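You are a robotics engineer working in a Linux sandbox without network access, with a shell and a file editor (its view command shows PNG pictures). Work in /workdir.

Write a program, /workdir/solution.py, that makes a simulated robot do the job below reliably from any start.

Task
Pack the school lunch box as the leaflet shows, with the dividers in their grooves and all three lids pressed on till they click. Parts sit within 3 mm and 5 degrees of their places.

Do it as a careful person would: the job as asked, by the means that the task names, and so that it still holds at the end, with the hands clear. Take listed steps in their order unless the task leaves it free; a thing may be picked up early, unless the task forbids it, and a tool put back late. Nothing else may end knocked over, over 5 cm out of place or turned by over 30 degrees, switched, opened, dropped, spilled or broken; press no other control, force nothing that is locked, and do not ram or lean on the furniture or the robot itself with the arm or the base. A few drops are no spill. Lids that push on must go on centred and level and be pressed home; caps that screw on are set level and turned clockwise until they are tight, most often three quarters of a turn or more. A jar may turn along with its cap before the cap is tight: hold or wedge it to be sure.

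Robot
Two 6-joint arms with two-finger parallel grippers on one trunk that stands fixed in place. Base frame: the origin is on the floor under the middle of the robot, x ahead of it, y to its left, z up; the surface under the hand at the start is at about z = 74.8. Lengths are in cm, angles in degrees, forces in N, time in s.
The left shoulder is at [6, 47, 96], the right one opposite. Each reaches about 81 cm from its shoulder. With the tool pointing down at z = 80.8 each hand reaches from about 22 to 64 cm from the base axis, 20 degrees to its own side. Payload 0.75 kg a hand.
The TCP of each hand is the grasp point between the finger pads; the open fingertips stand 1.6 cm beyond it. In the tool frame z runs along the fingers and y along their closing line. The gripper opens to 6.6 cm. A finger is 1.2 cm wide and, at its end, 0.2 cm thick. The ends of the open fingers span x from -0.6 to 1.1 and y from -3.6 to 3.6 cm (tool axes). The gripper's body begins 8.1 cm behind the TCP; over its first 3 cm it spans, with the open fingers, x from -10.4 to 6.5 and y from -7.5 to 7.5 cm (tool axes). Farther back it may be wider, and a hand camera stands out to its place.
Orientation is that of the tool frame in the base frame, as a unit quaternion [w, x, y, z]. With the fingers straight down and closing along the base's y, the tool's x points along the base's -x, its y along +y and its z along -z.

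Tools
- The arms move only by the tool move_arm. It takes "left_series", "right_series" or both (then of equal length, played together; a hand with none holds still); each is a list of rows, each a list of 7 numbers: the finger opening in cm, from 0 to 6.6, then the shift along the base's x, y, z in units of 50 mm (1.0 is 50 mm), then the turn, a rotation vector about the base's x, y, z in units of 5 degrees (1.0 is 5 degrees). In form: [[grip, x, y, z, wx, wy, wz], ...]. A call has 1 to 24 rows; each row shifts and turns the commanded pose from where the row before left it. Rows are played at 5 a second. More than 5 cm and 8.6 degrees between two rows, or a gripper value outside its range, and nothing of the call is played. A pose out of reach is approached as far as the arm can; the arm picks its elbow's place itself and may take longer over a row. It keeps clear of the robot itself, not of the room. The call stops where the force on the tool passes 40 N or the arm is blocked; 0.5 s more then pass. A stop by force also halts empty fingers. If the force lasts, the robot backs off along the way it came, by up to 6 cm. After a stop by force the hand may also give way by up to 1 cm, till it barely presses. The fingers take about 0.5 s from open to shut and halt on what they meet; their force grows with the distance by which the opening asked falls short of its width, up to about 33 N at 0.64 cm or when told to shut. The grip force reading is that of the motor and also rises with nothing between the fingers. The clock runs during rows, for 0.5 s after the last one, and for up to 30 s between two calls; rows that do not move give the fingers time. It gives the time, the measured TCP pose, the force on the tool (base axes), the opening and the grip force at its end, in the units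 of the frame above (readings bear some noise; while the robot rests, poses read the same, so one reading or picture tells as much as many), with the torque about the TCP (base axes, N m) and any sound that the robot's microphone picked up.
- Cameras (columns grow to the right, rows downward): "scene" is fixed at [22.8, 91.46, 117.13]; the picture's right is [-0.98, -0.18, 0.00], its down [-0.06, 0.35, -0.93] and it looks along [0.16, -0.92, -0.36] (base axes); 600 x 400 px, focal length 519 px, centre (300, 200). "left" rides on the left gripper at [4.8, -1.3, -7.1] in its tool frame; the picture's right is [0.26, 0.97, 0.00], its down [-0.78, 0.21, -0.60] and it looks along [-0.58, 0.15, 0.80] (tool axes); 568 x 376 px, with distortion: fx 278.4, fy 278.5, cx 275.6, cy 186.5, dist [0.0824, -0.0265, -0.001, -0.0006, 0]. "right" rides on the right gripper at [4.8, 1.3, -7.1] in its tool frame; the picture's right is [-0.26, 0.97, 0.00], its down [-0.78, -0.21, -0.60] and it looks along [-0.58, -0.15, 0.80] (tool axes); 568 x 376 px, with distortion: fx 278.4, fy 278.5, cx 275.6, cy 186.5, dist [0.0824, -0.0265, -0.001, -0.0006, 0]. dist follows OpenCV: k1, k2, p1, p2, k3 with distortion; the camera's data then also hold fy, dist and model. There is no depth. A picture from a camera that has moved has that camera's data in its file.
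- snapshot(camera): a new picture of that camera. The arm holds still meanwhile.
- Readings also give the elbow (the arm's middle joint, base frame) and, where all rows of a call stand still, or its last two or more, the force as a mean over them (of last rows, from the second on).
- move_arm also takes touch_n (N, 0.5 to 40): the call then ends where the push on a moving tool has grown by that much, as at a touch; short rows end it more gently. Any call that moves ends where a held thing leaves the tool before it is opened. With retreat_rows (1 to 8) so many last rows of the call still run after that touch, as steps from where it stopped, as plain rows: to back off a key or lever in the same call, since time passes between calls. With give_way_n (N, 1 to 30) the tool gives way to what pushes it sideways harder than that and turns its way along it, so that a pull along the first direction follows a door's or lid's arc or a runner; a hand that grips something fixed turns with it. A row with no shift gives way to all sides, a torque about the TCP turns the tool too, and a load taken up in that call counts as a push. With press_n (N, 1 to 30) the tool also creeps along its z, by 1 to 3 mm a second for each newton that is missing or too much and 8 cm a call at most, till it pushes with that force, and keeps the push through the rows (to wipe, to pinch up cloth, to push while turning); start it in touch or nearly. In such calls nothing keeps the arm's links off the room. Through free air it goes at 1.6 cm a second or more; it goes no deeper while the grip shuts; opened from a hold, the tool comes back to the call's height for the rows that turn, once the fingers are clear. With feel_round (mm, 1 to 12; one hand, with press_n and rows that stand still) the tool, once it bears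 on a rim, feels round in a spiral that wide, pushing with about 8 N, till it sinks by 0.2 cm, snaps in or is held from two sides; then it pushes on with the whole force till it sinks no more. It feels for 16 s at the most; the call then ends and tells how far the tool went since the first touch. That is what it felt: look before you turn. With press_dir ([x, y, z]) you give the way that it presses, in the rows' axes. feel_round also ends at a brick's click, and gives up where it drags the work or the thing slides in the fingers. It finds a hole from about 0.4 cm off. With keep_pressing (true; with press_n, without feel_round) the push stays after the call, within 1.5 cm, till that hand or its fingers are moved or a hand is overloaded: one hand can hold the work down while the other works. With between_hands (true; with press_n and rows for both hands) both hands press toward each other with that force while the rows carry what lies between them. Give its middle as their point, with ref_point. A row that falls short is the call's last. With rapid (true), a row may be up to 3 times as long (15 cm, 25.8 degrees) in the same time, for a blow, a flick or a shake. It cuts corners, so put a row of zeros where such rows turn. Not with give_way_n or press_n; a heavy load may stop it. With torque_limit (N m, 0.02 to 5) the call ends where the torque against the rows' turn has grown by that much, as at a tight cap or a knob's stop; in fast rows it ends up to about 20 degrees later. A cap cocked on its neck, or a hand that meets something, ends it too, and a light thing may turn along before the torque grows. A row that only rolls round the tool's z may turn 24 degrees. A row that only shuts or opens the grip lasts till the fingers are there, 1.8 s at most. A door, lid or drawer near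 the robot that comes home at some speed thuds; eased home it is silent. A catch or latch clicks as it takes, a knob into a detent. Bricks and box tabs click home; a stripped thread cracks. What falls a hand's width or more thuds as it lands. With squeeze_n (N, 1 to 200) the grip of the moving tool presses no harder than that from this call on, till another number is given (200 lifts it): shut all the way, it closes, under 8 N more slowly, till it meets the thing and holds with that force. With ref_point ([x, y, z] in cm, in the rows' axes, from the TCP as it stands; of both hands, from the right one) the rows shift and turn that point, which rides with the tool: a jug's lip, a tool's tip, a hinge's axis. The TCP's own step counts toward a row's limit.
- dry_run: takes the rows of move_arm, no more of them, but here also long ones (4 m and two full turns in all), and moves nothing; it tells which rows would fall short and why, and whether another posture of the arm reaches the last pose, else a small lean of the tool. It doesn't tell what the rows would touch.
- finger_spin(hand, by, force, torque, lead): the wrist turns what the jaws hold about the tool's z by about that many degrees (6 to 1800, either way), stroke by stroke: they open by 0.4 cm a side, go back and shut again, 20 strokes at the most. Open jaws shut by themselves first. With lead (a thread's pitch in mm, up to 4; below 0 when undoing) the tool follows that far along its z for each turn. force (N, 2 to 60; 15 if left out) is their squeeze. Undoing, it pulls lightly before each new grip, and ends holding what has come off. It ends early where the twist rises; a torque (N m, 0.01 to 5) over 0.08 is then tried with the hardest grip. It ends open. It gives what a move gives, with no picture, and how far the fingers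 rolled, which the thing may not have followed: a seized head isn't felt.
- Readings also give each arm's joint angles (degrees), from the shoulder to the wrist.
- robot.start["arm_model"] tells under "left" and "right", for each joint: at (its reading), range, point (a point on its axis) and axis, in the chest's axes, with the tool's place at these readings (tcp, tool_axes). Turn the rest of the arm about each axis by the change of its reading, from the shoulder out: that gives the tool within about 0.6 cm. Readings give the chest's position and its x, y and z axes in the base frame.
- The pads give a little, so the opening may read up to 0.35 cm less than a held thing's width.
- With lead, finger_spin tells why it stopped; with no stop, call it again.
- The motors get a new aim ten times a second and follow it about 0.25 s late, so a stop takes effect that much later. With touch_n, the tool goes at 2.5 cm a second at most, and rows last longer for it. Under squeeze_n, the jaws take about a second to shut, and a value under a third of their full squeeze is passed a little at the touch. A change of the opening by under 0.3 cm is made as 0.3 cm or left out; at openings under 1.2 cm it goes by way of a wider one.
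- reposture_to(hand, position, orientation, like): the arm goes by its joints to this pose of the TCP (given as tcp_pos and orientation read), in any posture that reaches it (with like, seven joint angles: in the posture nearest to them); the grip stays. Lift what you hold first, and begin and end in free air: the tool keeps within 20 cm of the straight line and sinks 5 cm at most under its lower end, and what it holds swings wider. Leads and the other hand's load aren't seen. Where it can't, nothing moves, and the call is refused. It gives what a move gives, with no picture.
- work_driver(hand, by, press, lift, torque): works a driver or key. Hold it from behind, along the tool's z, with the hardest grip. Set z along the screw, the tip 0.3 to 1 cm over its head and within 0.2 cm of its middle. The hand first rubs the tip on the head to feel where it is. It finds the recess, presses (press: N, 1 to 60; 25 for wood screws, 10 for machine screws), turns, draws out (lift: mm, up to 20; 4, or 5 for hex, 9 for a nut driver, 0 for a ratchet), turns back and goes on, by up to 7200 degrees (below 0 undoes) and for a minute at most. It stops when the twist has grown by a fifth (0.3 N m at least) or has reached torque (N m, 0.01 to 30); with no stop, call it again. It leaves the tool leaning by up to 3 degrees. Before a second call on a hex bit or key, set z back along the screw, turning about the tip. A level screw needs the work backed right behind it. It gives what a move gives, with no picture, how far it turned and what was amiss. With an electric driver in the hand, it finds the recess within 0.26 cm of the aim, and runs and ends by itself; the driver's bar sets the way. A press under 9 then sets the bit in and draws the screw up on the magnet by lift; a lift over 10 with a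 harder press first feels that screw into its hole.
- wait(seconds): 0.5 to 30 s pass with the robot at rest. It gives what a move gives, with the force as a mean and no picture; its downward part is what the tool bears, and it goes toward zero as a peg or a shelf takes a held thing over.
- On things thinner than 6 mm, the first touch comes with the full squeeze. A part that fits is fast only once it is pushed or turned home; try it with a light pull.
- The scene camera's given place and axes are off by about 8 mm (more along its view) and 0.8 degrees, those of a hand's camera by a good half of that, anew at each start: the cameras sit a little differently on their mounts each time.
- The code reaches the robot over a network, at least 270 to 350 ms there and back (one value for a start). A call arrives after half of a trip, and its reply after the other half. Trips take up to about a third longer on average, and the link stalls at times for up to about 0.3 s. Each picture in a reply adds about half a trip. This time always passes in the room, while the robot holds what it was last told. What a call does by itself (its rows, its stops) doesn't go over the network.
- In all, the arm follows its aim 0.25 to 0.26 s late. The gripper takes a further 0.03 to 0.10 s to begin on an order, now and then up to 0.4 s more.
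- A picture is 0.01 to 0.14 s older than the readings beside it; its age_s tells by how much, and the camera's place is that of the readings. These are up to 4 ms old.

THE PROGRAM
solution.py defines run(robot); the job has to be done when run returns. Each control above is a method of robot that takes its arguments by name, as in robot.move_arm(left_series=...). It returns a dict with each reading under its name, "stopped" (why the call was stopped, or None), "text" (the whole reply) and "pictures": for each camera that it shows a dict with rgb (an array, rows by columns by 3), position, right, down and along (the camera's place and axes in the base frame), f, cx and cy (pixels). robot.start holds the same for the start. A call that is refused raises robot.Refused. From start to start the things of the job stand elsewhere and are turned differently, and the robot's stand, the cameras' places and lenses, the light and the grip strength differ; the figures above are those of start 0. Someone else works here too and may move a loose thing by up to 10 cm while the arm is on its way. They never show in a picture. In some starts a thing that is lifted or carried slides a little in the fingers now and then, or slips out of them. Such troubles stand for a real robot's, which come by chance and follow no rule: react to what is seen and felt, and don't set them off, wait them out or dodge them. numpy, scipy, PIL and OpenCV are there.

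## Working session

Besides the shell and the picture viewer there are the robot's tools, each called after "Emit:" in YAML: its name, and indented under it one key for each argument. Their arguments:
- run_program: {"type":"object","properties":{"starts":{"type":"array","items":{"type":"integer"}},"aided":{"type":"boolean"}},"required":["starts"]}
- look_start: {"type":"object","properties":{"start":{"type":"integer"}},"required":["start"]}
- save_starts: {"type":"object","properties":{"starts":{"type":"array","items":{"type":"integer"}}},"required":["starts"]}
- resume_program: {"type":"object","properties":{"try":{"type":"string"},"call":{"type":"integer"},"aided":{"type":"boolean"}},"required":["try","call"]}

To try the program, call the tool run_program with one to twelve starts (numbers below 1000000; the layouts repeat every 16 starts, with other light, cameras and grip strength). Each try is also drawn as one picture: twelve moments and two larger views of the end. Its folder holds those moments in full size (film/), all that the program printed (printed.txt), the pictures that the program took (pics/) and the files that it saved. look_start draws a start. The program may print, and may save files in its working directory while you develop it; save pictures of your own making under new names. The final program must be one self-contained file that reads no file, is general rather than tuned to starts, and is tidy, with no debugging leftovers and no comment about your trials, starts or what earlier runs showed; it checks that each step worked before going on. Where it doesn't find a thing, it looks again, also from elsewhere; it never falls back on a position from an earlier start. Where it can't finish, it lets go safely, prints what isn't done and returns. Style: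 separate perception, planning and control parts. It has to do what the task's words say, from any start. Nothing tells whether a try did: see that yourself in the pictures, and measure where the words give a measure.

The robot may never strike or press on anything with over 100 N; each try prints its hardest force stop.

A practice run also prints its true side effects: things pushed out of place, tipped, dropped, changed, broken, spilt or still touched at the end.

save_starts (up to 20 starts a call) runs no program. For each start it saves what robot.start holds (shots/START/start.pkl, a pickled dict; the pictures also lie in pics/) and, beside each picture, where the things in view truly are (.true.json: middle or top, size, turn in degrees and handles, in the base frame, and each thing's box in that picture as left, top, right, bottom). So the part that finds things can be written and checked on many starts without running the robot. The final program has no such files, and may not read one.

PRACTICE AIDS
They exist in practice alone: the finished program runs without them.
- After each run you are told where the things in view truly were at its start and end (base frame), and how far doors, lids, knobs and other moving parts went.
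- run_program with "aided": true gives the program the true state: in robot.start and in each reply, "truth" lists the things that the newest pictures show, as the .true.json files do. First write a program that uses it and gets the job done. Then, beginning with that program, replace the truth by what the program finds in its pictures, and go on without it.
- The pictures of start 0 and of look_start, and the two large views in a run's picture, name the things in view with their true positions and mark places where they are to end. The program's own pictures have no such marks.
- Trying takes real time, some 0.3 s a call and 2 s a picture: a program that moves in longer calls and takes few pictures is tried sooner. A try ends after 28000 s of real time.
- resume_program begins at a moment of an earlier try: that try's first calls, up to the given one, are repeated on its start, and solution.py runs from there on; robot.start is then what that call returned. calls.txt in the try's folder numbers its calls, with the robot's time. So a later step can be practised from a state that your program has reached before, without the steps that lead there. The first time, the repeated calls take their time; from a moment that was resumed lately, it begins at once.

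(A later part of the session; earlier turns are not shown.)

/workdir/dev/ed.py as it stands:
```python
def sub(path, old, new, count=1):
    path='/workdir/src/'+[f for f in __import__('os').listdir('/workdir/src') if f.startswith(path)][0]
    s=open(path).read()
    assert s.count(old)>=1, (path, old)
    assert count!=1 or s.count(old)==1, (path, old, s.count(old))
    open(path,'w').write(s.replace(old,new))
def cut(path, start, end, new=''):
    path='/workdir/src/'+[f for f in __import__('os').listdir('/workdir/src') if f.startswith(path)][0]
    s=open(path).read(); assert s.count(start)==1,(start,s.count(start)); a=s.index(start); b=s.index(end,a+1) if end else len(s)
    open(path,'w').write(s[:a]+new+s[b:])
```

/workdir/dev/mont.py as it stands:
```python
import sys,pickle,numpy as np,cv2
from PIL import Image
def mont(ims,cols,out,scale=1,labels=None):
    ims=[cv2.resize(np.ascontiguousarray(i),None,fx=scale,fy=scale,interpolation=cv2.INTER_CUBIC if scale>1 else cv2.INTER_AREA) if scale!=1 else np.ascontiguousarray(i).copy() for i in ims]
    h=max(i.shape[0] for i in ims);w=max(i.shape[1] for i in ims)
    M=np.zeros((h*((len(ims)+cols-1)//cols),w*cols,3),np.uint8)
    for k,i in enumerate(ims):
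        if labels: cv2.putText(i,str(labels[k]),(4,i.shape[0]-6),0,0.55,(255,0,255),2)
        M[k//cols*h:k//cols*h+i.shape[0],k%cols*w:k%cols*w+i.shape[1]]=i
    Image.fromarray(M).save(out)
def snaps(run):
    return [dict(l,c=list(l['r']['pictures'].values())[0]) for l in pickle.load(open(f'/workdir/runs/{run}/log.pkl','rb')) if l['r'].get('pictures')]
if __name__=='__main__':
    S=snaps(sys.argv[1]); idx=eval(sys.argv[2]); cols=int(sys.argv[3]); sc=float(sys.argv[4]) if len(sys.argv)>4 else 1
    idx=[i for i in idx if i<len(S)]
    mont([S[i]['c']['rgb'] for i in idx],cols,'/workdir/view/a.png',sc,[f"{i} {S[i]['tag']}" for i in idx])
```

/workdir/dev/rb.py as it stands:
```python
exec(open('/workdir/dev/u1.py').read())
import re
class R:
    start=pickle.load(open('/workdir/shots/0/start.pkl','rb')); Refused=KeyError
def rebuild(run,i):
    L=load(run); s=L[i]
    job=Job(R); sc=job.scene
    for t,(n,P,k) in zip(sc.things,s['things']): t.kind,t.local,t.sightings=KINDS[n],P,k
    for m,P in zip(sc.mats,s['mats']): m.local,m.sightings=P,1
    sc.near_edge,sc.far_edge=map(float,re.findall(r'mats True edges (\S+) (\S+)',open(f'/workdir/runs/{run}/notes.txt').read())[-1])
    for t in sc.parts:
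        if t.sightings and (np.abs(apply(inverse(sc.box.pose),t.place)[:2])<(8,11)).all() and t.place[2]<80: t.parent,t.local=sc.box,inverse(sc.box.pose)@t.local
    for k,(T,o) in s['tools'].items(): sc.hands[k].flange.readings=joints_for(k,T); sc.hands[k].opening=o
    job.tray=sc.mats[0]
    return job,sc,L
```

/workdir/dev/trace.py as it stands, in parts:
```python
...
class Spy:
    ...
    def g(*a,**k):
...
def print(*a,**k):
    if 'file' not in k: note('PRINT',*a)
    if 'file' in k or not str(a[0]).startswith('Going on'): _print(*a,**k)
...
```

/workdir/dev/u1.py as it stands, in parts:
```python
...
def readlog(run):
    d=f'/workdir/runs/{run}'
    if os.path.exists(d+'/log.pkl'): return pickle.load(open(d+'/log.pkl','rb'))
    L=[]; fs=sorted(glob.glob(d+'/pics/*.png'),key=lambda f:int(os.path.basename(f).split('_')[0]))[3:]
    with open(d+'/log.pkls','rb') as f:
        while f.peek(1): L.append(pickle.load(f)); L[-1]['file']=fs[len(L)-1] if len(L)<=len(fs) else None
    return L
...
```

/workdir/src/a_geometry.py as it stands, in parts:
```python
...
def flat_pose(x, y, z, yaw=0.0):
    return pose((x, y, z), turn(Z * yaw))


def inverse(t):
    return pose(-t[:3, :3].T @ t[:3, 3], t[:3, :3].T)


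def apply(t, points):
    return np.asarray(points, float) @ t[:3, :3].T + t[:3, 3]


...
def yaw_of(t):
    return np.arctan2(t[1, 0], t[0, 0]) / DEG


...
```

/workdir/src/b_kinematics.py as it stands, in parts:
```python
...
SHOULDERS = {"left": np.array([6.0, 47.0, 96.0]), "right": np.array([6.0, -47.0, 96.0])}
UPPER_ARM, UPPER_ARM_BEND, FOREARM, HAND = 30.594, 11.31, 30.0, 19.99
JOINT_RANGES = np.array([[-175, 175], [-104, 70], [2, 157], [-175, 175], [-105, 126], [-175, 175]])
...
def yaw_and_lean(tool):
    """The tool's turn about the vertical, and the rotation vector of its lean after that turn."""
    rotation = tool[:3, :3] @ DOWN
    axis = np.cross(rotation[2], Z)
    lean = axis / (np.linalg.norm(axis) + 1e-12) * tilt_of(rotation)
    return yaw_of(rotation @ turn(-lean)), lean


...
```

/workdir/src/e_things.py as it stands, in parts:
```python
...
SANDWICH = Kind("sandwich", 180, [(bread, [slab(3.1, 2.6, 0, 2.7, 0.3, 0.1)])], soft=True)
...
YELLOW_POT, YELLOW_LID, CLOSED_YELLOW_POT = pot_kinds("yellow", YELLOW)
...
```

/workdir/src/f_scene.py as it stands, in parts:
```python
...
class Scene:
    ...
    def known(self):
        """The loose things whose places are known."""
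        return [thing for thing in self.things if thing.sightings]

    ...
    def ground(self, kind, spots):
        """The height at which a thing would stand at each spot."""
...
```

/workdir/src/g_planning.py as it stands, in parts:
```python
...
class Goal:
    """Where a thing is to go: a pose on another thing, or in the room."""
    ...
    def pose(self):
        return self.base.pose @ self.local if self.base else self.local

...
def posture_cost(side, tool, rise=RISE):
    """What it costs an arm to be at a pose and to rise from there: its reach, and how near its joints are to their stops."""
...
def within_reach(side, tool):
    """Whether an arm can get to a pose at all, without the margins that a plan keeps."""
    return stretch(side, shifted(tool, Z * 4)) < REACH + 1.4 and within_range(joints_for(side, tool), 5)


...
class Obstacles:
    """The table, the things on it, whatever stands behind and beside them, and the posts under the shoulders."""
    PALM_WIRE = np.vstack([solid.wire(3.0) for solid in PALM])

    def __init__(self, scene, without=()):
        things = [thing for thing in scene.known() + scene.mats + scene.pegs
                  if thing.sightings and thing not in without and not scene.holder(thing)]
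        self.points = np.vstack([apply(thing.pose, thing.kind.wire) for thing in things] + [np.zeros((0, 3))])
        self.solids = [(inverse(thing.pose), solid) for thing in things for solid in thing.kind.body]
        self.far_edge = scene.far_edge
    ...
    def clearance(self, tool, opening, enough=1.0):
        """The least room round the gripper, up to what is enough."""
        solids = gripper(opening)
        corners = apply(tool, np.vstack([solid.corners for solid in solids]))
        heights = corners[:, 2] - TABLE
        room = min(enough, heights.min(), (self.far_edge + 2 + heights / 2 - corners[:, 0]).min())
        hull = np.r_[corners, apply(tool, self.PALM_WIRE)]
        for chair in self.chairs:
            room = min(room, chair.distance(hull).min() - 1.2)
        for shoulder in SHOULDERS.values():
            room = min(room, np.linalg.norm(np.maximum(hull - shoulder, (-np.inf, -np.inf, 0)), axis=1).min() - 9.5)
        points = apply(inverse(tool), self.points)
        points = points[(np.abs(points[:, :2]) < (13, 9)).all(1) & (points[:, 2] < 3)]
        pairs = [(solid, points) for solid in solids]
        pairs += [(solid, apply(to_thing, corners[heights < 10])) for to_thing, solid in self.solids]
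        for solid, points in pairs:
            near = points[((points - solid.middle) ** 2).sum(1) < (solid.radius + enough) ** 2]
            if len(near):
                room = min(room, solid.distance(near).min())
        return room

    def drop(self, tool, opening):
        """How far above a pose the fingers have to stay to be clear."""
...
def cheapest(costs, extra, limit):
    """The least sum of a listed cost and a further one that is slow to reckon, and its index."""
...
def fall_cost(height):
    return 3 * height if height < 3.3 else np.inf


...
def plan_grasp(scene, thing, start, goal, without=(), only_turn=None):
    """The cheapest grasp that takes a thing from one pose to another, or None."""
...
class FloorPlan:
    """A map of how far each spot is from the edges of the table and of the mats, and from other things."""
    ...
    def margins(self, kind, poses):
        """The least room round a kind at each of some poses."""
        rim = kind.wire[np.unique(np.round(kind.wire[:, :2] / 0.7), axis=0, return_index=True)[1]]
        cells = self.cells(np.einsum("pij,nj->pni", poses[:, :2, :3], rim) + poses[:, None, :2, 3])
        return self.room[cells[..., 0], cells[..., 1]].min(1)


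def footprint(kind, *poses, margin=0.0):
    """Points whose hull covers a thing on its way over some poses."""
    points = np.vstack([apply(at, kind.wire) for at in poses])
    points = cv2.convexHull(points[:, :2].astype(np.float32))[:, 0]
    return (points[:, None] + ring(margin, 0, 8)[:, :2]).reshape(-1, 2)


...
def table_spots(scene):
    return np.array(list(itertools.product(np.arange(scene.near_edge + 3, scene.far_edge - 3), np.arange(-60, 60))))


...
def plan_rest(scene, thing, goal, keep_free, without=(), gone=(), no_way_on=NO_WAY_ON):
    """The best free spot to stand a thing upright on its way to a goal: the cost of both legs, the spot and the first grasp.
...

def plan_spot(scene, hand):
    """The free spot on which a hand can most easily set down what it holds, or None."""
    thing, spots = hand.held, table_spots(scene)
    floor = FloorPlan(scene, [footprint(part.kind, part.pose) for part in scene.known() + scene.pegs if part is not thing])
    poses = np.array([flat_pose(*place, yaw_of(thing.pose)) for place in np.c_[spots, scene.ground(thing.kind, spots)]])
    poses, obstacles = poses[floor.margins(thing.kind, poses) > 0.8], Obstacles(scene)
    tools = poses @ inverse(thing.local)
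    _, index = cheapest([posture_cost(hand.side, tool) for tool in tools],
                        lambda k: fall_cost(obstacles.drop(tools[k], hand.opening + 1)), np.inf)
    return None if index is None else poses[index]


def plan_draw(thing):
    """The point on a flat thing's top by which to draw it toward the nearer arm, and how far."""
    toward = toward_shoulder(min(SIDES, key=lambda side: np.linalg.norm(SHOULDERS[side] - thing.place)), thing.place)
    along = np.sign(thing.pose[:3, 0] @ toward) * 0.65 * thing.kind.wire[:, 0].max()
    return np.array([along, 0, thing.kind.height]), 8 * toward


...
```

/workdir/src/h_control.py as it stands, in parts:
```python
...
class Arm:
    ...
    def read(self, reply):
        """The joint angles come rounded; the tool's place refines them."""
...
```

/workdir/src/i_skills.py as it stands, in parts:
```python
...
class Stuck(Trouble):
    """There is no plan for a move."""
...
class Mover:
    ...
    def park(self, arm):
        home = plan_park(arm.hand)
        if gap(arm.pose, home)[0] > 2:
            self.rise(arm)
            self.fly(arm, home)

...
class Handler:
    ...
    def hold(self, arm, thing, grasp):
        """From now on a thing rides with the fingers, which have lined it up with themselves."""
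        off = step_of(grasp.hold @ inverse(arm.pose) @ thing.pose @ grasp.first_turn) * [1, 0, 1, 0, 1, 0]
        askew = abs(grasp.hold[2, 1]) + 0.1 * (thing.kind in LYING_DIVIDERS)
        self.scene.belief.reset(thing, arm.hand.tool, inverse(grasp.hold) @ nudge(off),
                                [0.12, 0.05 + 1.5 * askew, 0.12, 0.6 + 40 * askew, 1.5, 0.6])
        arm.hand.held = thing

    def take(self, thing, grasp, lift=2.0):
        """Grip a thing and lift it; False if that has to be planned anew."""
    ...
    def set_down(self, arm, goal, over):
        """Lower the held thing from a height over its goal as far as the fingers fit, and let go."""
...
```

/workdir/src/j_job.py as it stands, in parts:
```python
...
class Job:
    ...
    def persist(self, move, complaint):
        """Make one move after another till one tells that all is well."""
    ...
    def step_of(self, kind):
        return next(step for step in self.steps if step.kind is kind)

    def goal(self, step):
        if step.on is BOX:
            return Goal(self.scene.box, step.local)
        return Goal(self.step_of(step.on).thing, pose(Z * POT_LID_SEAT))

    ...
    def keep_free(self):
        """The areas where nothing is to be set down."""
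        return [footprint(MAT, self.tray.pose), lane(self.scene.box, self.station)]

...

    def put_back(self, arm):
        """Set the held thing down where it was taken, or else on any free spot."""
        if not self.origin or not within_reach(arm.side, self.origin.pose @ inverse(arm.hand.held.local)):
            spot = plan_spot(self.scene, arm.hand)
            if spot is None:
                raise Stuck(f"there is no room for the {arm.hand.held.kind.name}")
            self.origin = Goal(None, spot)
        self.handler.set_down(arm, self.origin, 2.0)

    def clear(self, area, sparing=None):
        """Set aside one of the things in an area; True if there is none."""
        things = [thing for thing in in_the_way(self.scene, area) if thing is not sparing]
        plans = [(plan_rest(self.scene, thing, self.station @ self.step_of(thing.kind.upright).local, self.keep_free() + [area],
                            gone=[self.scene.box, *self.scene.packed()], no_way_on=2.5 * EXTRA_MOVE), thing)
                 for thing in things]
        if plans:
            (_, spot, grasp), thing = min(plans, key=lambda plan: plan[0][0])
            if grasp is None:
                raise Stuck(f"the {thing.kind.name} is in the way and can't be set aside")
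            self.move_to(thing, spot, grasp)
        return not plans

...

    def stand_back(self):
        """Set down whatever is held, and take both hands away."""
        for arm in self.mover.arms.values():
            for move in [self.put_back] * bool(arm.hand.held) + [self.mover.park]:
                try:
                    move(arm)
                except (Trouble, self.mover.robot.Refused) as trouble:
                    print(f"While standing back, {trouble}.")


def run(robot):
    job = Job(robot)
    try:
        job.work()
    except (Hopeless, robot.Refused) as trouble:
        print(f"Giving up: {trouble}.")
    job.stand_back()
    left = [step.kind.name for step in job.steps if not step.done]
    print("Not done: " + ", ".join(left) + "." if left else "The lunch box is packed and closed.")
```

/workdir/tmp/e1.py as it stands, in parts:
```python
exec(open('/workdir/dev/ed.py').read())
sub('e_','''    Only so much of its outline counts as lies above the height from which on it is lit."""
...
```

```bash
cd /workdir && cat src/f_*.py
```

```text
# =============================================================================
# Perception: finding things and keeping track of them
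# =============================================================================
class Thing(Frame):
    """One of the things; sightings counts the pictures that showed it where it is believed to be.

    It is doubtful if it has gone from its place, until several pictures have been searched for it.
    From then on it may have toppled, and its former pose is kept."""

    def __init__(self, belief, kind):
        super().__init__(belief, None, np.eye(4), np.zeros(6))
        self.kind, self.sightings, self.doubtful = kind, 0, False
        self.former, self.grips_tried, self.groove_seen = None, [], []

    def lose(self):
        self.sightings, self.doubtful, self.groove_seen = 0, True, []
        if self.kind is self.kind.upright:
            self.former = self.pose

    def kinds(self):
        """The ways in which it may turn up."""
        return [self.kind.upright] + self.kind.upright.toppled * (self.former is not None)

    def way_up(self):
        """Where a lying divider's upright frame lies in its own, if it tipped over sideways.

        Its groove tells to which side; else it is taken to have tipped away from where it was."""
        along = X * np.sign(self.pose[:3, 0] @ self.former[:3, 0])
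        up = Y * np.sign(self.pose[:3, 1] @ ((self.place - self.former[:3, 3]) * [1, 1, 0]))
        if self.groove_seen:
            up = np.cross(along, Z if np.mean(self.groove_seen) > 0.4 else -Z)
        return pose((Z * self.kind.height - up * self.kind.upright.height) / 2, np.c_[along, np.cross(up, along), up])

    @property
    def place(self):
        return self.pose[:3, 3]

    @property
    def middle(self):
        return apply(self.pose, Z * self.kind.height / 2)


class View:
    """A picture, and the frame of the camera that took it."""

    def __init__(self, scene, picture, camera):
        self.scene, self.picture, self.camera = scene, picture, camera
        self.grippers = [(inverse(hand.tool.pose) @ camera.pose, fingers(hand.opening) + PALM * (hand.camera is not camera))
                         for hand in scene.hands.values()]

    def frozen(self):
        """The same view, to be kept while the camera moves on."""
        view = copy.copy(self)
        view.camera = Frame(Belief(), None, self.camera.pose, np.zeros(6))
        view.camera.belief.covariance = self.scene.belief.spread(self.camera, self.scene.box)
        return view

    def blur(self, at):
        """How unsure the camera's own pose makes a pose in the room."""
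        rows = self.camera.sensitivity(at)
        return rows @ self.camera.belief.covariance @ rows.T + np.diag([0.1, 0.1, 0.1, 0.3, 0.3, 0.3]) ** 2

    def warmth(self):
        """By what factor the picture has too little blue, judged by the box."""
        pixels = self.picture.pixels(apply(inverse(self.camera.pose) @ self.scene.box.pose, 0.8 * BOX.wire))
        teal = sample(self.picture.mask(TEAL), pixels) * self.picture.inside(pixels)
        _, green, blue = teal @ sample(self.picture.rgb, pixels) + 1
        return np.clip(BLUE_TO_GREEN * green / blue, 0.85, 1.25)

    def groove_on(self, divider):
        """For each of some lines along a lying divider's face that nothing hides, whether a dark groove crosses it."""
        lines = np.array([np.linspace((-2, y, 0.5), (2, y, 0.5), 41) for y in (-1.2, 0, 1.2)])
        ahead = apply(inverse(self.camera.pose) @ divider.pose, lines)
        pixels = self.picture.pixels(ahead)
        clear = self.picture.inside(pixels) & ~hidden(ahead / ahead[..., 2:], ahead[..., 2] - 0.3, self.screens(divider))
        green = sample(self.picture.rgb, pixels)[..., 1]
        dips = (green < 0.8 * cv2.morphologyEx(green, cv2.MORPH_CLOSE, np.ones((1, 13)))).any(1)
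        return dips[clear.all(1)].tolist()

    def screens(self, without=None):
        """The grippers and things that may hide something."""
        skipped = [without, *self.scene.fittings] if without is self.scene.box else [without]
        return self.grippers + [(inverse(thing.pose) @ self.camera.pose, thing.kind.body)
                                for thing in self.scene.known() if thing not in skipped]

    def outlines(self, kind, screens):
        """The function that gives a kind's visible outlines for a pose in the camera's frame."""
        looks = [(*look, kind.lowest) for look in kind.looks]
        if kind is BOX:
            looks += [(*look, BOX.height - 0.3) for look in self.scene.fittings.values()]

        def parts(seen):
            found = []
            for colour, solids, lowest in looks:
                points, tangents = silhouette(self.picture, solids, seen)
                high = points[:, 2] > lowest
                found.append((colour, *in_view(self.picture, points[high], tangents[high], solids, seen, screens)))
            return [part for part in found if len(part[1])]
        return parts

    def fit(self, kind, guess, spread, screens):
        """Fit a kind near a pose in the room, and note how much of its outline was in view."""
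        fit = Fit(self.picture, self.outlines(kind, screens), inverse(self.camera.pose) @ guess, spread)
        whole = sum(len(silhouette(self.picture, solids, fit.pose)[0]) for _, solids in kind.looks[-1:])
        fit.visible = fit.expected / max(whole / len(kind.looks[-1][1]) ** 0.8, 1)
        return fit

    def support(self, kind, yaw, places, bare):
        """How well the picture bears out a kind's outline, at each of some places close together."""
        picture, to_camera = self.picture, inverse(self.camera.pose)
        seen = to_camera @ flat_pose(*places.mean(0), yaw)
        shifts = (places - places.mean(0)) @ to_camera[:3, :3].T
        score = np.zeros(len(places))
        for colour, solids in kind.looks:
            spacing = solids[0].radius * picture.focal[0] / max(seen[2, 3], 5) / 8
            points, tangents = silhouette(picture, solids, seen, spacing)
            points, _, normals = in_view(picture, points, tangents, solids, seen, [], margin=-150)
            if len(points) < 8:
                continue
            pixels = picture.pixels(apply(seen, points) + shifts[:, None])
            clear = picture.inside(pixels) * sample(bare, pixels)
            for reach in (2.5, max(grid_step(kind) * picture.focal[0] / seen[2, 3], 4)):
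                inner, outer = pixels - reach * normals, pixels + reach * normals
                step = np.linalg.norm(sample(picture.tones, inner) - sample(picture.tones, outer), axis=-1)
                like = sample(picture.mask(colour), inner) * (1 - 0.65 * sample(picture.mask(colour), outer))
                score += (clear * like * step / (step + 0.094)).mean(1) / 2 / len(kind.looks)
        return score

    def guesses(self, kind, around, radius, yaws):
        """The few flat poses within a radius at which a kind most likely stands."""
        picture, scene, step = self.picture, self.scene, grid_step(kind)
        offsets = np.array(list(itertools.product(np.arange(-radius, radius, step), repeat=2)))
        spots = around[:2] + offsets[np.linalg.norm(offsets, axis=1) < radius]
        places = np.c_[spots, scene.ground(kind, spots)]
        colour, solids = kind.looks[0]
        ahead = apply(inverse(self.camera.pose), places + Z * solids[0].middle[2])
        pixels = picture.pixels(ahead)
        likely = picture.inside(pixels) & (ahead[:, 2] > 3) & scene.on_table(places)
        likely &= sample(cv2.blur(picture.mask(colour), (15, 15)), pixels[None])[0] > 0.1
        places = places[likely]
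        grid = np.stack(np.meshgrid(*[np.arange(0, size, 4) for size in picture.size]), -1)
        bare = ~hidden(picture.rays(grid), np.inf, self.grippers)
        bare = cv2.resize(as_bytes(bare), tuple(picture.size.tolist()))
        cells = np.unique(places[:, :2] // (10 * step), axis=0, return_inverse=True)[1].ravel()
        scored = [np.zeros((0, 5))]
        for cell, yaw in itertools.product(np.unique(cells), yaws):
            group = places[cells == cell]
            scored.append(np.c_[group, np.full(len(group), yaw), self.support(kind, yaw, group, bare)])
        scored, best = np.vstack(scored), []
        while len(scored) and len(best) < 5 and scored[:, 4].max() > 0.12:
            best.append(scored[np.argmax(scored[:, 4])])
            apart = np.linalg.norm(scored[:, :2] - best[-1][:2], axis=1) > 3.5 * step
            scored = scored[apart | (np.abs(wrap(scored[:, 3] - best[-1][3], 180)) > 50)]
        return [flat_pose(*row[:4]) for row in best]


def grid_step(kind):
    return max(0.6, kind.radius / 12)


class TableMap:
    """The table from above as the pictures show it: wood counts for one, grey for minus one."""
    CELL = 0.5

    def __init__(self):
        self.xs, self.ys = np.arange(10, 85, self.CELL), np.arange(-70, 80, self.CELL)
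        self.points = np.stack(np.meshgrid(self.xs, self.ys, [TABLE + 0.8], indexing="ij"), -1)[:, :, 0]
        self.votes, self.weights = np.zeros((2, len(self.xs), len(self.ys)))

    def add(self, view):
        picture, ahead = view.picture, apply(inverse(view.camera.pose), self.points)
        pixels = picture.pixels(ahead)
        clear = picture.inside(pixels) & (ahead[..., 2] > 5)
        clear &= ~hidden(ahead / np.maximum(ahead[..., 2:], 1), ahead[..., 2], view.screens())
        weights = clear * ((view.camera.pose[2, 3] - TABLE) / np.linalg.norm(ahead, axis=-1)) ** 6
        self.votes += weights * (sample(picture.mask(WOOD), pixels) - sample(picture.mask(GREY), pixels))
        self.weights += weights

    @property
    def wood(self):
        return (self.votes / (self.weights + 0.02)).astype(np.float32)

    def mat(self, side_of, sign):
        """The pose of the grey oblong on one side of a place, and how well wood surrounds it, up to 2."""
        offsets = np.arange(-40, 41) * self.CELL
        grid = np.stack(np.meshgrid(offsets, offsets, indexing="ij"), -1)
        allowed = (np.abs(self.xs - side_of[0])[:, None] < 20) & (np.abs(sign * (self.ys - side_of[1]) - 35) < 15)
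        found = []
        for yaw in np.arange(-8, 8.1, 1.0):
            beyond = (np.abs(grid @ about_z(yaw)[:2, :2]) - MAT_HALF).max(-1)
            outer, inner = np.interp(beyond, [0, 0.4, 3], [0, 1, 0]), np.interp(beyond, [-3, -0.4, 0], [0.05, 1, 0])
            pattern = (outer / outer.sum() - inner / inner.sum()).astype(np.float32)
            scores = cv2.filter2D(self.wood, -1, pattern, borderType=cv2.BORDER_CONSTANT) * allowed
            row, column = np.unravel_index(np.argmax(scores), scores.shape)
            found.append((flat_pose(self.xs[row], self.ys[column], TABLE, yaw), scores[row, column]))
        return max(found, key=lambda entry: entry[1])

    def near_edge(self, mats):
        """The x at which the wood begins in front of the mats."""
        corners = np.vstack([apply(mat.pose, MAT.foot) for mat in mats])
        span = (self.ys > corners[:, 1].min()) & (self.ys < corners[:, 1].max())
        profile = self.votes[:, span].sum(1) / (self.weights[:, span].sum(1) + 1e-3)
        rises = np.correlate(profile, np.repeat([-1, 1], 5), "same") * (self.xs < corners[:, 0].min())
        return self.xs[np.argmax(rises)] if rises.max() > 2.5 else corners[:, 0].min()


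class Scene:
    """Everything that is known about the hands and the things."""
    FLAT = np.array([0.6, 0.6, 0.04, 0.2, 0.2, 5.0])
    LEANING = np.array([0.6, 0.6, 0.3, 4.0, 4.0, 6.0])
    PROPPED = np.array([0.7, 0.7, 1.0, 16.0, 5.0, 6.0])
    IN_GRIP = np.array([0.3, 0.08, 0.3, 1.0, 5.0, 1.0])

    def __init__(self, kinds):
        self.belief = Belief()
        self.hands = {side: Hand(self.belief, side) for side in SIDES}
        self.box = Thing(self.belief, BOX)
        self.mats = [Thing(self.belief, MAT) for _ in range(2)]
        self.parts = [Thing(self.belief, kind) for kind in kinds]
        self.things = [self.box] + self.parts
        self.fittings, self.pegs = {}, []
        self.near_edge, self.far_edge = 0.0, 85.0

    def known(self):
        """The loose things whose places are known."""
        return [thing for thing in self.things if thing.sightings]

    def tracked(self):
        return [thing for thing in self.known() if thing not in self.fittings]

    def packed(self):
        return [thing for thing in self.known() if thing.parent and not self.holder(thing)]

    def holder(self, thing):
        return next((hand for hand in self.hands.values() if hand.held is thing), None)

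    def free_sides(self):
        return [side for side, hand in self.hands.items() if not hand.held]

    def fix(self, divider, local):
        """A divider sits in its grooves: from now on its top edge counts as a part of the box."""
        self.belief.reset(divider, self.box, local, np.zeros(6))
        colour, solids = divider.kind.looks[0]
        self.fittings[divider] = (colour, [Solid(apply(local, solids[0].corners))])

    def recast(self, thing, kind):
        """Describe a thing by another kind with the same upright one."""
        self.belief.displace(thing, thing.kind.frame @ inverse(kind.frame))
        thing.kind = kind

    def on_table(self, places):
        return (places[..., 0] > self.near_edge - 1.5) & (places[..., 0] < self.far_edge)

    def settle_mats(self, table_map):
        """Take the two mats and the room to work in from a map; False if it doesn't show them well."""
        found = [table_map.mat(self.box.place, sign) for sign in (1, -1)]
        if min(score for _, score in found) < 0.8:
            return False
        for mat, (at, _) in zip(self.mats, found):
            mat.local, mat.sightings = at, 1
        self.near_edge = table_map.near_edge(self.mats)
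        self.far_edge = max(apply(mat.pose, MAT.foot)[:, 0].max() for mat in self.mats) + 3
        return True

    def settle_pegs(self):
        """The dividers stand in the tray between pegs, which stay when they are gone."""
        for divider in [thing for thing in self.known() if thing.kind in DIVIDERS]:
            for x in (4.6, -4.6) if divider.kind is LONG_DIVIDER else (0,):
                self.pegs.append(Thing(Belief(), PEGS))
                self.pegs[-1].local, self.pegs[-1].sightings = divider.pose @ pose(X * x), 1

    def ground(self, kind, spots):
        """The height at which a thing would stand at each spot."""
        heights = np.full(len(spots), TABLE)
        bases = [(mat, MAT_HALF, MAT_HEIGHT) for mat in self.mats]
        bases += [(self.box, (7.5, 10.5), BOX_LID_SEAT + 0.2 if kind is BOX_LID else BOX_FLOOR)]
        bases += [(part, (7.5, 3.0), BOX_FLOOR + part.kind.height) for part in self.packed()
                  if part.kind is FREEZER_BLOCK and kind is not BOX_LID]
        for base, half, height in bases:
            if base.sightings and base.kind is not kind:
                inside = np.abs(apply(inverse(base.pose), np.c_[spots, heights])[:, :2]) < half
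                heights[inside.all(1)] = TABLE + height
        return heights

    def rests(self, kind, near):
        """The ways a thing may rest near a pose, flat, propped up or leaning on a mat's edge: (pose, sigmas)."""
        spot, yaw = near[:2, 3], yaw_of(near)
        heights = set(self.ground(kind, spot + 0.7 * np.array([[0, 0], [1, 0], [-1, 0], [0, 1], [0, -1]])))
        if kind in DIVIDERS and any(np.linalg.norm(pegs.place[:2] - spot) < 6 for pegs in self.pegs):
            heights.add(max(heights) + PEGS.height)
        ways = [(flat_pose(*spot, height, yaw), self.FLAT) for height in heights]
        if kind is not BOX and np.linalg.norm(spot - self.box.place[:2]) < 11:
            ways += [(flat_pose(*spot, max(heights), yaw), self.LEANING)]
        if kind in LYING_DIVIDERS:
            return ways + [(flat_pose(*spot, max(heights) + 1.2, yaw), self.PROPPED)]
        for mat in [mat for mat in self.mats if mat.sightings]:
            local = apply(inverse(mat.pose), near[:3, 3])[:2]
            beyond = np.abs(local) - MAT_HALF
            outward = mat.pose[:3, np.argmax(beyond)] * np.sign(local[np.argmax(beyond)])
            extent = (kind.foot @ about_z(yaw).T @ outward).max()
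            if -0.8 < beyond.max() < extent + 0.8:
                angle = np.arctan2(MAT_HEIGHT, max(beyond.max(), 0.3) + extent)
                rotation = turn(np.cross(Z, outward) * angle / DEG) @ about_z(yaw)
                ways.append((pose((*spot, TABLE + extent * np.sin(angle)), rotation), self.LEANING))
        return ways

    def absorb(self, view, frame, fit, floor, slack=None):
        """Take in a fit. Where it is too surprising, the frame has moved within its slack."""
        rows, values = fit.measurement(inverse(view.camera.pose) @ frame.pose)
        noise = np.eye(len(values)) + rows @ np.diag(np.square(floor)) @ rows.T
        rows = rows @ self.belief.relative(frame, view.camera)
        if slack is not None and self.belief.surprise(rows, values, noise) > 20:
            self.belief.doubt(frame, slack)
        self.belief.update(rows, values, noise)

    @staticmethod
    def floor(kind):
        """How far a fit may be off, whatever the number of its points."""
        return [0.03, 0.03, 0.05] + [1.2 / kind.radius] * 3 if kind.period else [0.04, 0.04, 0.08, 1.0, 1.0, 1.0]

    def appearance(self, thing):
        holder = self.holder(thing)
        if holder and thing.kind.soft:
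            return squashed(thing.kind, int(holder.opening * 10 + 1))
        return thing.kind.packed if thing.parent and not holder else thing.kind

    def chances(self, thing):
        """Where else a thing may be and within what slack, to be tried if less than some share of its outline fits."""
        holder = self.holder(thing)
        if not holder:
            slack = self.PROPPED if thing.kind in LYING_DIVIDERS else self.FLAT
            return [(thing.pose, slack, 0.8)] + [(thing.pose, self.LEANING, 0.6)] * bool(thing.parent)
        swings = [pose(FINGERTIP, about_y(angle)) @ pose(-FINGERTIP) for angle in (12, -12, 24, -24, 36, -36)]
        return [(thing.pose, self.IN_GRIP, 0.8)] + [(holder.tool.pose @ swing @ thing.local, self.IN_GRIP, 0.6)
                                                    for swing in swings]

    def track(self, view, thing):
        """Whether the picture shows a thing about where it is believed to be; None if it can't tell.

        That the box has moved, or a held thing has swung round, is only believed if it fits far better."""
        screens, kind, chances = view.screens(thing), self.appearance(thing), self.chances(thing)
        spread = self.belief.spread(thing, view.camera) + np.diag([0.06, 0.06, 0.06, 0.3, 0.3, 0.3]) ** 2
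        fit, needed = view.fit(kind, thing.pose, spread, screens), chances[0][1]
        if fit.expected < (20 if fit.visible > 0.2 else 55):
            return None
        for guess, slack, enough in chances:
            if fit.share < enough:
                wider = view.fit(kind, guess, spread + np.diag(slack) ** 2, screens)
                leap = np.abs(step_of(inverse(thing.pose) @ guess))
                least = 0.7 + 0.3 * fit.share if thing is self.box or leap.max() > 1 else 0
                if wider.matched > fit.matched / enough + 4 and wider.share > least:
                    fit, needed = wider, slack + leap
        if fit.share < 0.55:
            return False if fit.visible > 0.45 and fit.share < 0.45 else None
        self.absorb(view, thing, fit, self.floor(kind), needed)
        thing.sightings += 1
        if thing.kind is LYING_LONG_DIVIDER and not self.holder(thing):
            thing.groove_seen += view.groove_on(thing)
        return True

    def weigh(self, view, kind, near, screens, visible):
        """Convincing fits of the ways to rest near a pose: (merit, kind, fit, resting pose, its sigmas)."""
        found = []
        for rest, sigmas in self.rests(kind, near):
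            for turned in [rest] + [rest @ flat_pose(0, 0, 0, 180)] * (kind.period == 360):
                blur = view.blur(turned)
                fit = view.fit(kind, turned, blur + np.diag(sigmas) ** 2, screens)
                step = step_of(inverse(turned) @ view.camera.pose @ fit.pose)
                strain = step @ np.linalg.solve(blur + np.diag(sigmas * [3, 3, 1, 1, 1, 3]) ** 2, step)
                merit = fit.share - 0.01 * strain - 0.02 * (sigmas is not self.FLAT)
                if fit.visible > visible and fit.expected > 20 and merit > 0.68:
                    found.append((merit + 0.1 * min(fit.visible, 1), kind, fit, turned, sigmas))
        return found

    def candidates(self, view, kind, around, radius):
        yaws = np.arange(0, 180, 60 / kind.radius) if kind.period else [0]
        if kind is BOX:
            yaws = np.arange(-40, 41, 8)
        screens, found = view.screens(), []
        wide = np.diag(self.FLAT * [1, 1, 4, 10, 10, 1] * grid_step(kind) / 0.6) ** 2
        for guess in view.guesses(kind, around, radius, yaws):
            rough = view.fit(kind, guess, view.blur(guess) + wide, screens)
            if rough.share > 0.35:
                found += self.weigh(view, kind, view.camera.pose @ rough.pose, screens, 0.5)
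        return found

    def adopt(self, view, thing, candidates):
        _, kind, fit, rest, sigmas = max(candidates, key=lambda entry: entry[0])
        self.belief.reset(thing, None, rest, sigmas * [3, 3, 1, 1, 1, 3 * bool(kind.period)])
        self.absorb(view, thing, fit, self.floor(kind))

    def search(self, view, thing, around, radius):
        """Look for a thing in one picture; True if it is found."""
        sightings, thing.sightings = thing.sightings, 0
        found = [entry for entry in self.candidates(view, thing.kind, around, radius) if not self.taken(thing.kind, entry[3])]
        if found:
            self.adopt(view, thing, found)
        thing.sightings, thing.doubtful = sightings + bool(found), thing is not self.box
        return bool(found)

    def reconsider(self, view, thing):
        """From close by, decide anew which way round a thing is; True if it was seen."""
        found = [entry for entry in self.weigh(view, thing.kind, thing.pose, view.screens(thing), 0.3)
                 if abs(entry[3][2, 3] - thing.place[2]) < PEGS.height / 2]
        if found:
            self.adopt(view, thing, found)
        return bool(found)

    def follow(self, view, thing):
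        """Track a thing, and look round it if it has been moved; None if the picture can't tell."""
        seen = self.track(view, thing)
        if seen is False and not thing.parent:
            return self.search(view, thing, thing.place, 13)
        return seen

    def taken(self, kind, at):
        """Whether a known thing already fills the room that a thing at this pose would need."""
        for other in self.known():
            if kind is BOX and other.parent or kind is BOX_LID and (other.parent or other is self.box):
                continue
            points = apply(inverse(other.pose) @ at, kind.wire * 0.8 + Z * 0.1 * kind.height)
            middles = np.linalg.norm(apply(at, Z * kind.height / 2) - other.middle)
            if middles < 1.5 or any((solid.distance(points) < 0).any() for solid in other.kind.body):
                return True
        return False

    def locate_fingers(self, hand, pictures):
        """Fit the open fingers: they alone stay dark in pictures from different places."""
        picture = Picture({**pictures[0].data, "rgb": np.sort([picture.rgb for picture in pictures], 0)[-2]})
        points, tangents = finger_edges(hand.opening)
        spread = self.belief.spread(hand.tool, hand.camera) + np.diag([0.15, 0.15, 0.15, 0.1, 0.1, 0.1]) ** 2
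        fit = Fit(picture, lambda seen: [(BLACK, *in_view(picture, points, tangents, [], seen, []))],
                  inverse(hand.camera.local), spread)
        if fit.share > 0.6:
            self.absorb(View(self, picture, hand.camera), hand.tool, fit, [0.01, 0.01, 0.02, 0.03, 0.03, 0.03])
        return fit.share > 0.6


class Claim(Thing):
    """A thing as one picture seems to show it, to be borne out by other pictures."""

    def __init__(self, kind, rest, sigmas):
        super().__init__(Belief(), kind)
        self.belief.reset(self, None, rest, sigmas)
        self.rest, self.sigmas, self.marks = rest, sigmas, []

    @property
    def merit(self):
        """The mean mark without the worst fifth; few marks count for less, and so does having toppled."""
        marks = sorted(self.marks)[(len(self.marks) + 1) // 5:]
        return sum(marks) / (len(marks) + 0.3) - 0.03 * (self.kind is not self.kind.upright)

    def covers(self, kind, rest, sigmas):
        """Whether that would be the same claim again."""
        shift, turned = np.abs(rest - self.rest)[:3, 3], wrap(yaw_of(rest) - yaw_of(self.rest), kind.period or 1)
        return kind is self.kind and sigmas is self.sigmas and (shift < (0.5, 0.5, 0.3)).all() and abs(turned) < 8

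    def hear(self, view):
        """Mark how well a view agrees, if it shows the place."""
        blur = view.blur(self.pose)
        fit = view.fit(self.kind, self.pose, self.belief.covariance + blur, view.screens())
        if fit.visible > 0.4 and fit.expected > 20:
            rows, values = fit.measurement(inverse(view.camera.pose) @ self.pose)
            noise = np.eye(len(values)) + rows @ (blur + np.diag(np.square(Scene.floor(self.kind)))) @ rows.T
            self.marks.append(fit.share - 0.015 * min(self.belief.surprise(rows, values, noise), 20))
            if self.marks[-1] > 0.6:
                self.belief.update(rows, values, noise)
                self.sightings += 1


class Census:
    """Finds some things in several pictures together. The claims that they bear out best win."""

    def __init__(self, scene, things):
        self.scene, self.things = scene, things
        self.views, self.claims = [], []
        for thing in things:
            thing.sightings, thing.doubtful = 0, False

    def add(self, view, around):
        """Take in a frozen view, and place the things anew; True once all of them are certain."""
        for thing in self.things:
            thing.sightings = 0
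        for claim in self.claims:
            claim.hear(view)
        self.views.insert(0, view)
        for kind in dict.fromkeys(kind for thing in self.things for kind in thing.kinds()):
            for _, _, _, rest, sigmas in self.scene.candidates(view, kind, around, 35):
                if not any(claim.covers(kind, rest, sigmas) for claim in self.claims):
                    self.claims.append(Claim(kind, rest, sigmas))
                    for witness in self.views:
                        self.claims[-1].hear(witness)
        return self.settle() == len(self.things)

    def settle(self):
        """Give each thing the best claim that leaves room for the others; how many are certain."""
        certain = 0
        for claim in sorted(self.claims, key=lambda claim: -claim.merit):
            thing = next((thing for thing in self.things if claim.kind in thing.kinds() and not thing.sightings), None)
            if thing and claim.merit > 0.58 and not self.scene.taken(claim.kind, claim.pose):
                sigmas = claim.sigmas * [0.6, 0.6, 1, 1, 1, 0.5 * bool(claim.kind.period)]
                self.scene.belief.reset(thing, None, claim.pose, sigmas)
                thing.kind, thing.sightings = claim.kind, claim.sightings
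                certain += claim.sightings > 2 and claim.merit > 0.7
        return certain
```

```bash
cd /workdir && cat > dev/e_fix145.py <<'E'
exec(open('/workdir/dev/ed.py').read())
sub('b_','''UPPER_ARM, UPPER_ARM_BEND,''','''PLATFORM_EDGE = np.array([18.4, 83.3])  # x and z of the upper front edge of what the arms stand on
UPPER_ARM, UPPER_ARM_BEND,''')
sub('g_','''"""The table, the things on it, whatever stands behind and beside them, and the posts under the shoulders."""''',
 '''"""The table, the things on it, whatever stands behind and beside them, and the robot's own platform and posts."""''')
sub('g_','''        for chair in self.chairs:
            room = min(room, chair''','''        room = min(room, np.linalg.norm(np.maximum(hull[:, ::2] - PLATFORM_EDGE, 0), axis=1).min() - 0.4)
        for chair in self.chairs:
            room = min(room, chair''')
sub('f_','''self.former, self.grips_tried, self.groove_seen = None, [], []''','''self.former, self.groove_seen = None, []
        self.grips_tried, self.spots_tried = [], []''')
cut('g_','def plan_spot(','def plan_draw(','''def plan_spot(scene, hand):
    """The free spot, not tried before, on which a hand can most easily set down what it holds, or None."""
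    thing, spots = hand.held, table_spots(scene)
    for tried in thing.spots_tried:
        spots = spots[np.linalg.norm(spots - tried[:2], axis=1) > 5]
    others = [footprint(part.kind, part.pose) for part in scene.known() + scene.pegs if part is not thing]
    poses = np.array([flat_pose(*place, yaw_of(thing.pose)) for place in np.c_[spots, scene.ground(thing.kind, spots)]])
    poses, obstacles = poses[FloorPlan(scene, others).margins(thing.kind, poses) > 0.8], Obstacles(scene)
    tools = poses @ inverse(thing.local)
    _, index = cheapest([posture_cost(hand.side, tool) for tool in tools],
                        lambda k: fall_cost(obstacles.drop(tools[k], hand.opening + 1)), np.inf)
    return None if index is None else poses[index]


''')
sub('i_','''        arm.hand.held = thing

    def take(''','''        arm.hand.held, thing.spots_tried = thing, []

    def take(''')
cut('j_','    def put_back(','    def clear(','''    def put_back(self, arm):
        """Set the held thing down where it was taken or, where that can't be done, on any free spot."""
        thing = arm.hand.held
        if thing.spots_tried or not self.origin or not within_reach(arm.side, self.origin.pose @ inverse(thing.local)):
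            spot = plan_spot(self.scene, arm.hand)
            self.origin = self.origin if spot is None else Goal(None, spot)
        if not self.origin:
            raise Stuck(f"there is no room for the {thing.kind.name}")
        thing.spots_tried.append(self.origin.pose[:3, 3])
        self.handler.set_down(arm, self.origin, 2.0)

''')
cut('j_','    def stand_back(','def run(','''    def stand_back(self):
        """Set down whatever is held, and take both hands away."""
        for arm in self.mover.arms.values():
            try:
                self.persist(functools.partial(self.retire, arm), f"the {arm.side} hand can't be taken away")
            except (Hopeless, self.mover.robot.Refused) as trouble:
                print(f"While standing back: {trouble}.")

    def retire(self, arm):
        if arm.hand.held:
            self.put_back(arm)
        self.mover.park(arm)
        return True


''')
E
python3 dev/e_fix145.py; cat dev/an.py | head -12; cat > dev/t_body.py <<'E'
exec(open('/workdir/dev/rb.py').read())
np.set_printoptions(precision=1,suppress=True)
import time
for run in ('022_start159','022_start152','022_start151','025_start157'):
    for i,s in enumerate(readlog(run)):
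        for k,(t,o) in s['tools'].items():
            hull=apply(t,Obstacles.PALM_WIRE); m=np.linalg.norm(np.maximum(hull[:,::2]-(18.4,83.3),0),axis=1).min()
            if m<1.6: print(run,i,k,round(m,2),t[:3,3],yaw_and_lean(t),o)
job,sc,L=rebuild('025_start145',177)
pot=[t for t in sc.parts if t.kind.upright is YELLOW_POT][0]; print(pot.kind.name,pot.place)
job.station=sc.box.pose
t0=time.time(); c,spot,g=plan_rest(sc,pot,job.goal(job.step_of(YELLOW_POT)).pose,job.keep_free()); print(c,spot[:3,3],g.side,g.cost,time.time()-t0)
E
python3 dev/t_body.py
```

```text
import sys,os,pickle; sys.path.insert(0,'/workdir/dev')
for f in sorted(os.listdir('/workdir/src')):
    if f.endswith('.py'): exec(compile(open(f'/workdir/src/{f}').read(),f,'exec'))
from mont import mont, snaps
np.set_printoptions(precision=2,suppress=True,linewidth=180)
def rect(s,o,u,v,w,h,res=40,frame=np.eye(4)):
    p=Picture(s['c']); U,V=np.meshgrid((np.arange(w*res)+.5)/res-w/2,(np.arange(h*res)+.5)/res-h/2)
    P=np.asarray(o)+U[...,None]*np.asarray(u)+V[...,None]*np.asarray(v)
    m=p.pixels(apply(inverse(s['cam'])@frame,P)).astype(np.float32)
    return cv2.remap(s['c']['rgb'],m[...,0],m[...,1],cv2.INTER_CUBIC)
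def gam(im,g=.55): return (255*(im/255.)**g).astype(np.uint8)
def overlay(p,parts,size=380,reach=3):
022_start159 136 right 0.71 [ 30.5 -52.3  80.7] (np.float64(-137.61824826751516), array([-10.7,  29.9,   0. ])) 6.6
022_start159 137 right 0.26 [ 30.6 -51.7  80.3] (np.float64(-138.16757897730085), array([-10.6,  30.3,   0. ])) 4.46
022_start152 135 right 0.92 [33.2  2.  80.9] (np.float64(-177.74681674870223), array([ 7.7, 26.1, -0. ])) 4.75
022_start152 136 right 0.88 [33.2  2.  80.9] (np.float64(-177.71938175026156), array([ 7.8, 26.2, -0. ])) 4.75
022_start152 137 right 0.81 [33.1  1.9 80.8] (np.float64(-177.9904053964953), array([ 7.5, 26.3, -0. ])) 4.75
022_start152 138 right 0.78 [33.2  1.9 80.8] (np.float64(-177.97199107394405), array([ 7.6, 26.4, -0. ])) 4.75
022_start152 139 right 0.32 [33.2  2.  80.4] (np.float64(-177.61821815957583), array([ 7.8, 26.3, -0. ])) 4.75
022_start151 141 right 1.03 [ 28.5 -36.8  80.3] (np.float64(84.70212508235153), array([-20.5,  24. ,   0. ])) 6.58
022_start151 142 right 1.56 [ 29.3 -36.7  79.7] (np.float64(84.14884164657256), array([-20.8,  23.8,   0. ])) 4.63
022_start151 147 right 1.43 [34.  -0.8 80.4] (np.float64(-177.70733282729577), array([-0.2, 25.2,  0. ])) 4.63
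022_start151 148 right 1.43 [34.  -0.8 80.4] (np.float64(-177.74947915780345), array([-0.2, 25.1,  0. ])) 4.63
022_start151 149 right 0.96 [33.9 -0.7 79.8] (np.float64(-177.7896803728268), array([-0.2, 25.2,  0. ])) 4.63
025_start157 159 left 1.48 [ 28.  -13.3  82.4] (np.float64(-79.80530243427249), array([ 19.2, -33.5,   0. ])) 5.42
yellow pot [ 53.8 -22.2  76. ]
0.8747286767309236 [32.   1.  74.8] right 0.39172977096144873 0.15607857704162598
```

```bash
cd /workdir && python3 - <<'E'
exec(open('/workdir/dev/ed.py').read())
sub('g_',"PLATFORM_EDGE, 0), axis=1).min() - 0.4)","PLATFORM_EDGE, 0), axis=1).min())")
E
grep -n "toppled\|LYING_CUPS =" src/e_*.py; grep -n "KINDS" dev/*.py | head -3; cat > dev/t_body.py <<'E'
exec(open('/workdir/dev/rb.py').read())
np.set_printoptions(precision=1,suppress=True)
import time
job,sc,L=rebuild('025_start145',177)
pot=[t for t in sc.parts if t.kind.upright is YELLOW_POT][0]; pot.kind=YELLOW_POT.toppled[0]; print(pot.kind.name,pot.place)
job.station=sc.box.pose
t0=time.time(); c,spot,g=plan_rest(sc,pot,job.goal(job.step_of(YELLOW_POT)).pose,job.keep_free()); print(c,spot[:3,3],g.side,g.cost,time.time()-t0)
T=spot@inverse(pot.kind.frame)@g.last_turn@g.hold; print(T[:3,3],T[:3,2], Obstacles(sc,[pot]).clearance(T,6))
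for run,i in (('022_start159',134),('022_start152',130),('022_start151',139),('022_start151',144)):
    job,sc,L=rebuild(run,i); job.station=sc.box.pose
    for t in sc.parts:
        if t.kind is SANDWICH and not t.parent:
            for st in job.steps[5:7]:
                g=plan_grasp(sc,t,t.pose,job.goal(st).pose); r=plan_rest(sc,t,job.goal(st).pose,job.keep_free())
                print(run,t.place,st.local[:2,3],g and (g.side,round(g.cost,1)),'rest',round(r[0],1),r[1] is not None and r[1][:2,3])
E
python3 dev/t_body.py; grep -n "take sandwich" runs/022_start15[129]/notes.txt
```

```text
51:        self.toppled, self.frame = [], np.eye(4)
73:        self.toppled.append(self.turned(*how))
74:        return self.toppled[-1]
126:LYING_CUPS = [kind.may_topple(about_y(tilt), 360) for kind, tilt in [(PURPLE_POT, 83), (YELLOW_POT, 83), (MUFFIN, 74)]]
dev/rb.py:8:    for t,(n,P,k) in zip(sc.things,s['things']): t.kind,t.local,t.sightings=KINDS[n],P,k
dev/sh2.py:5:    sc=Scene([KINDS[n] for n,_,_ in s['things'][1:]])
dev/u1.py:39:KINDS={k.name:k for k in list(globals().values()) if isinstance(k,Kind) and k.upright is k}
yellow pot [ 53.8 -22.2  76. ]
7.853226212335206 [38.   1.  74.8] right 6.887537117524687 2.645678997039795
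[37.   1.  79.3] [ 0.7  0.  -0.7] 0.5310313543984719
022_start159 [ 31.2 -50.8  75.7] [3.5 0. ] ('right', np.float64(5.4)) rest 6.3 [ 56.5 -30. ]
022_start159 [ 31.2 -50.8  75.7] [-3.5  0. ] ('right', np.float64(4.8)) rest 4.8 [ 53.5 -28. ]
022_start151 [ 30.3 -37.9  75.7] [3.5 0. ] ('right', np.float64(5.8)) rest 6.4 [ 37. -18.]
022_start151 [ 30.3 -37.9  75.7] [-3.5  0. ] ('right', np.float64(4.5)) rest 4.5 [ 37. -19.]
022_start151 [34.8 -0.5 83.3] [3.5 0. ] ('right', np.float64(3.8)) rest 5.2 [ 39. -18.]
022_start151 [34.8 -0.5 83.3] [-3.5  0. ] ('right', np.float64(2.8)) rest 3.2 [ 38. -19.]
runs/022_start151/notes.txt:13:  28   173  take sandwich <right c0.1 at[0.45 0.  ] y0 l-0 t0,0>
runs/022_start151/notes.txt:142: 210   811 take sandwich <right c3.4 at[0.12 0.  ] y0 l20 t0,0>
runs/022_start151/notes.txt:160: 234   890 take sandwich <right c4.5 at[0.79 0.  ] y0 l-25 t0,180>
runs/022_start152/notes.txt:114: 193   728 take sandwich <right c4.8 at[0.03 0.  ] y0 l25 t0,0>
runs/022_start152/notes.txt:132: 217   808 take sandwich <right c14.1 at[ 0.79 -0.08] y2 l-25 t0,180>
runs/022_start152/notes.txt:286: 462  1607   take sandwich <left c2.0 at[0.03 0.  ] y0 l25 t0,0> 0.15
runs/022_start159/notes.txt:142: 214   809 take sandwich <right c2.8 at[0.12 0.  ] y0 l20 t0,0>
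runs/022_start159/notes.txt:156: 236   886 take sandwich <right c4.5 at[0.73 0.  ] y0 l-20 t180,180>
runs/022_start159/notes.txt:172: 265   990  take sandwich <right c0.8 at[0.29 0.  ] y0 l10 t180,180> 0.15
```

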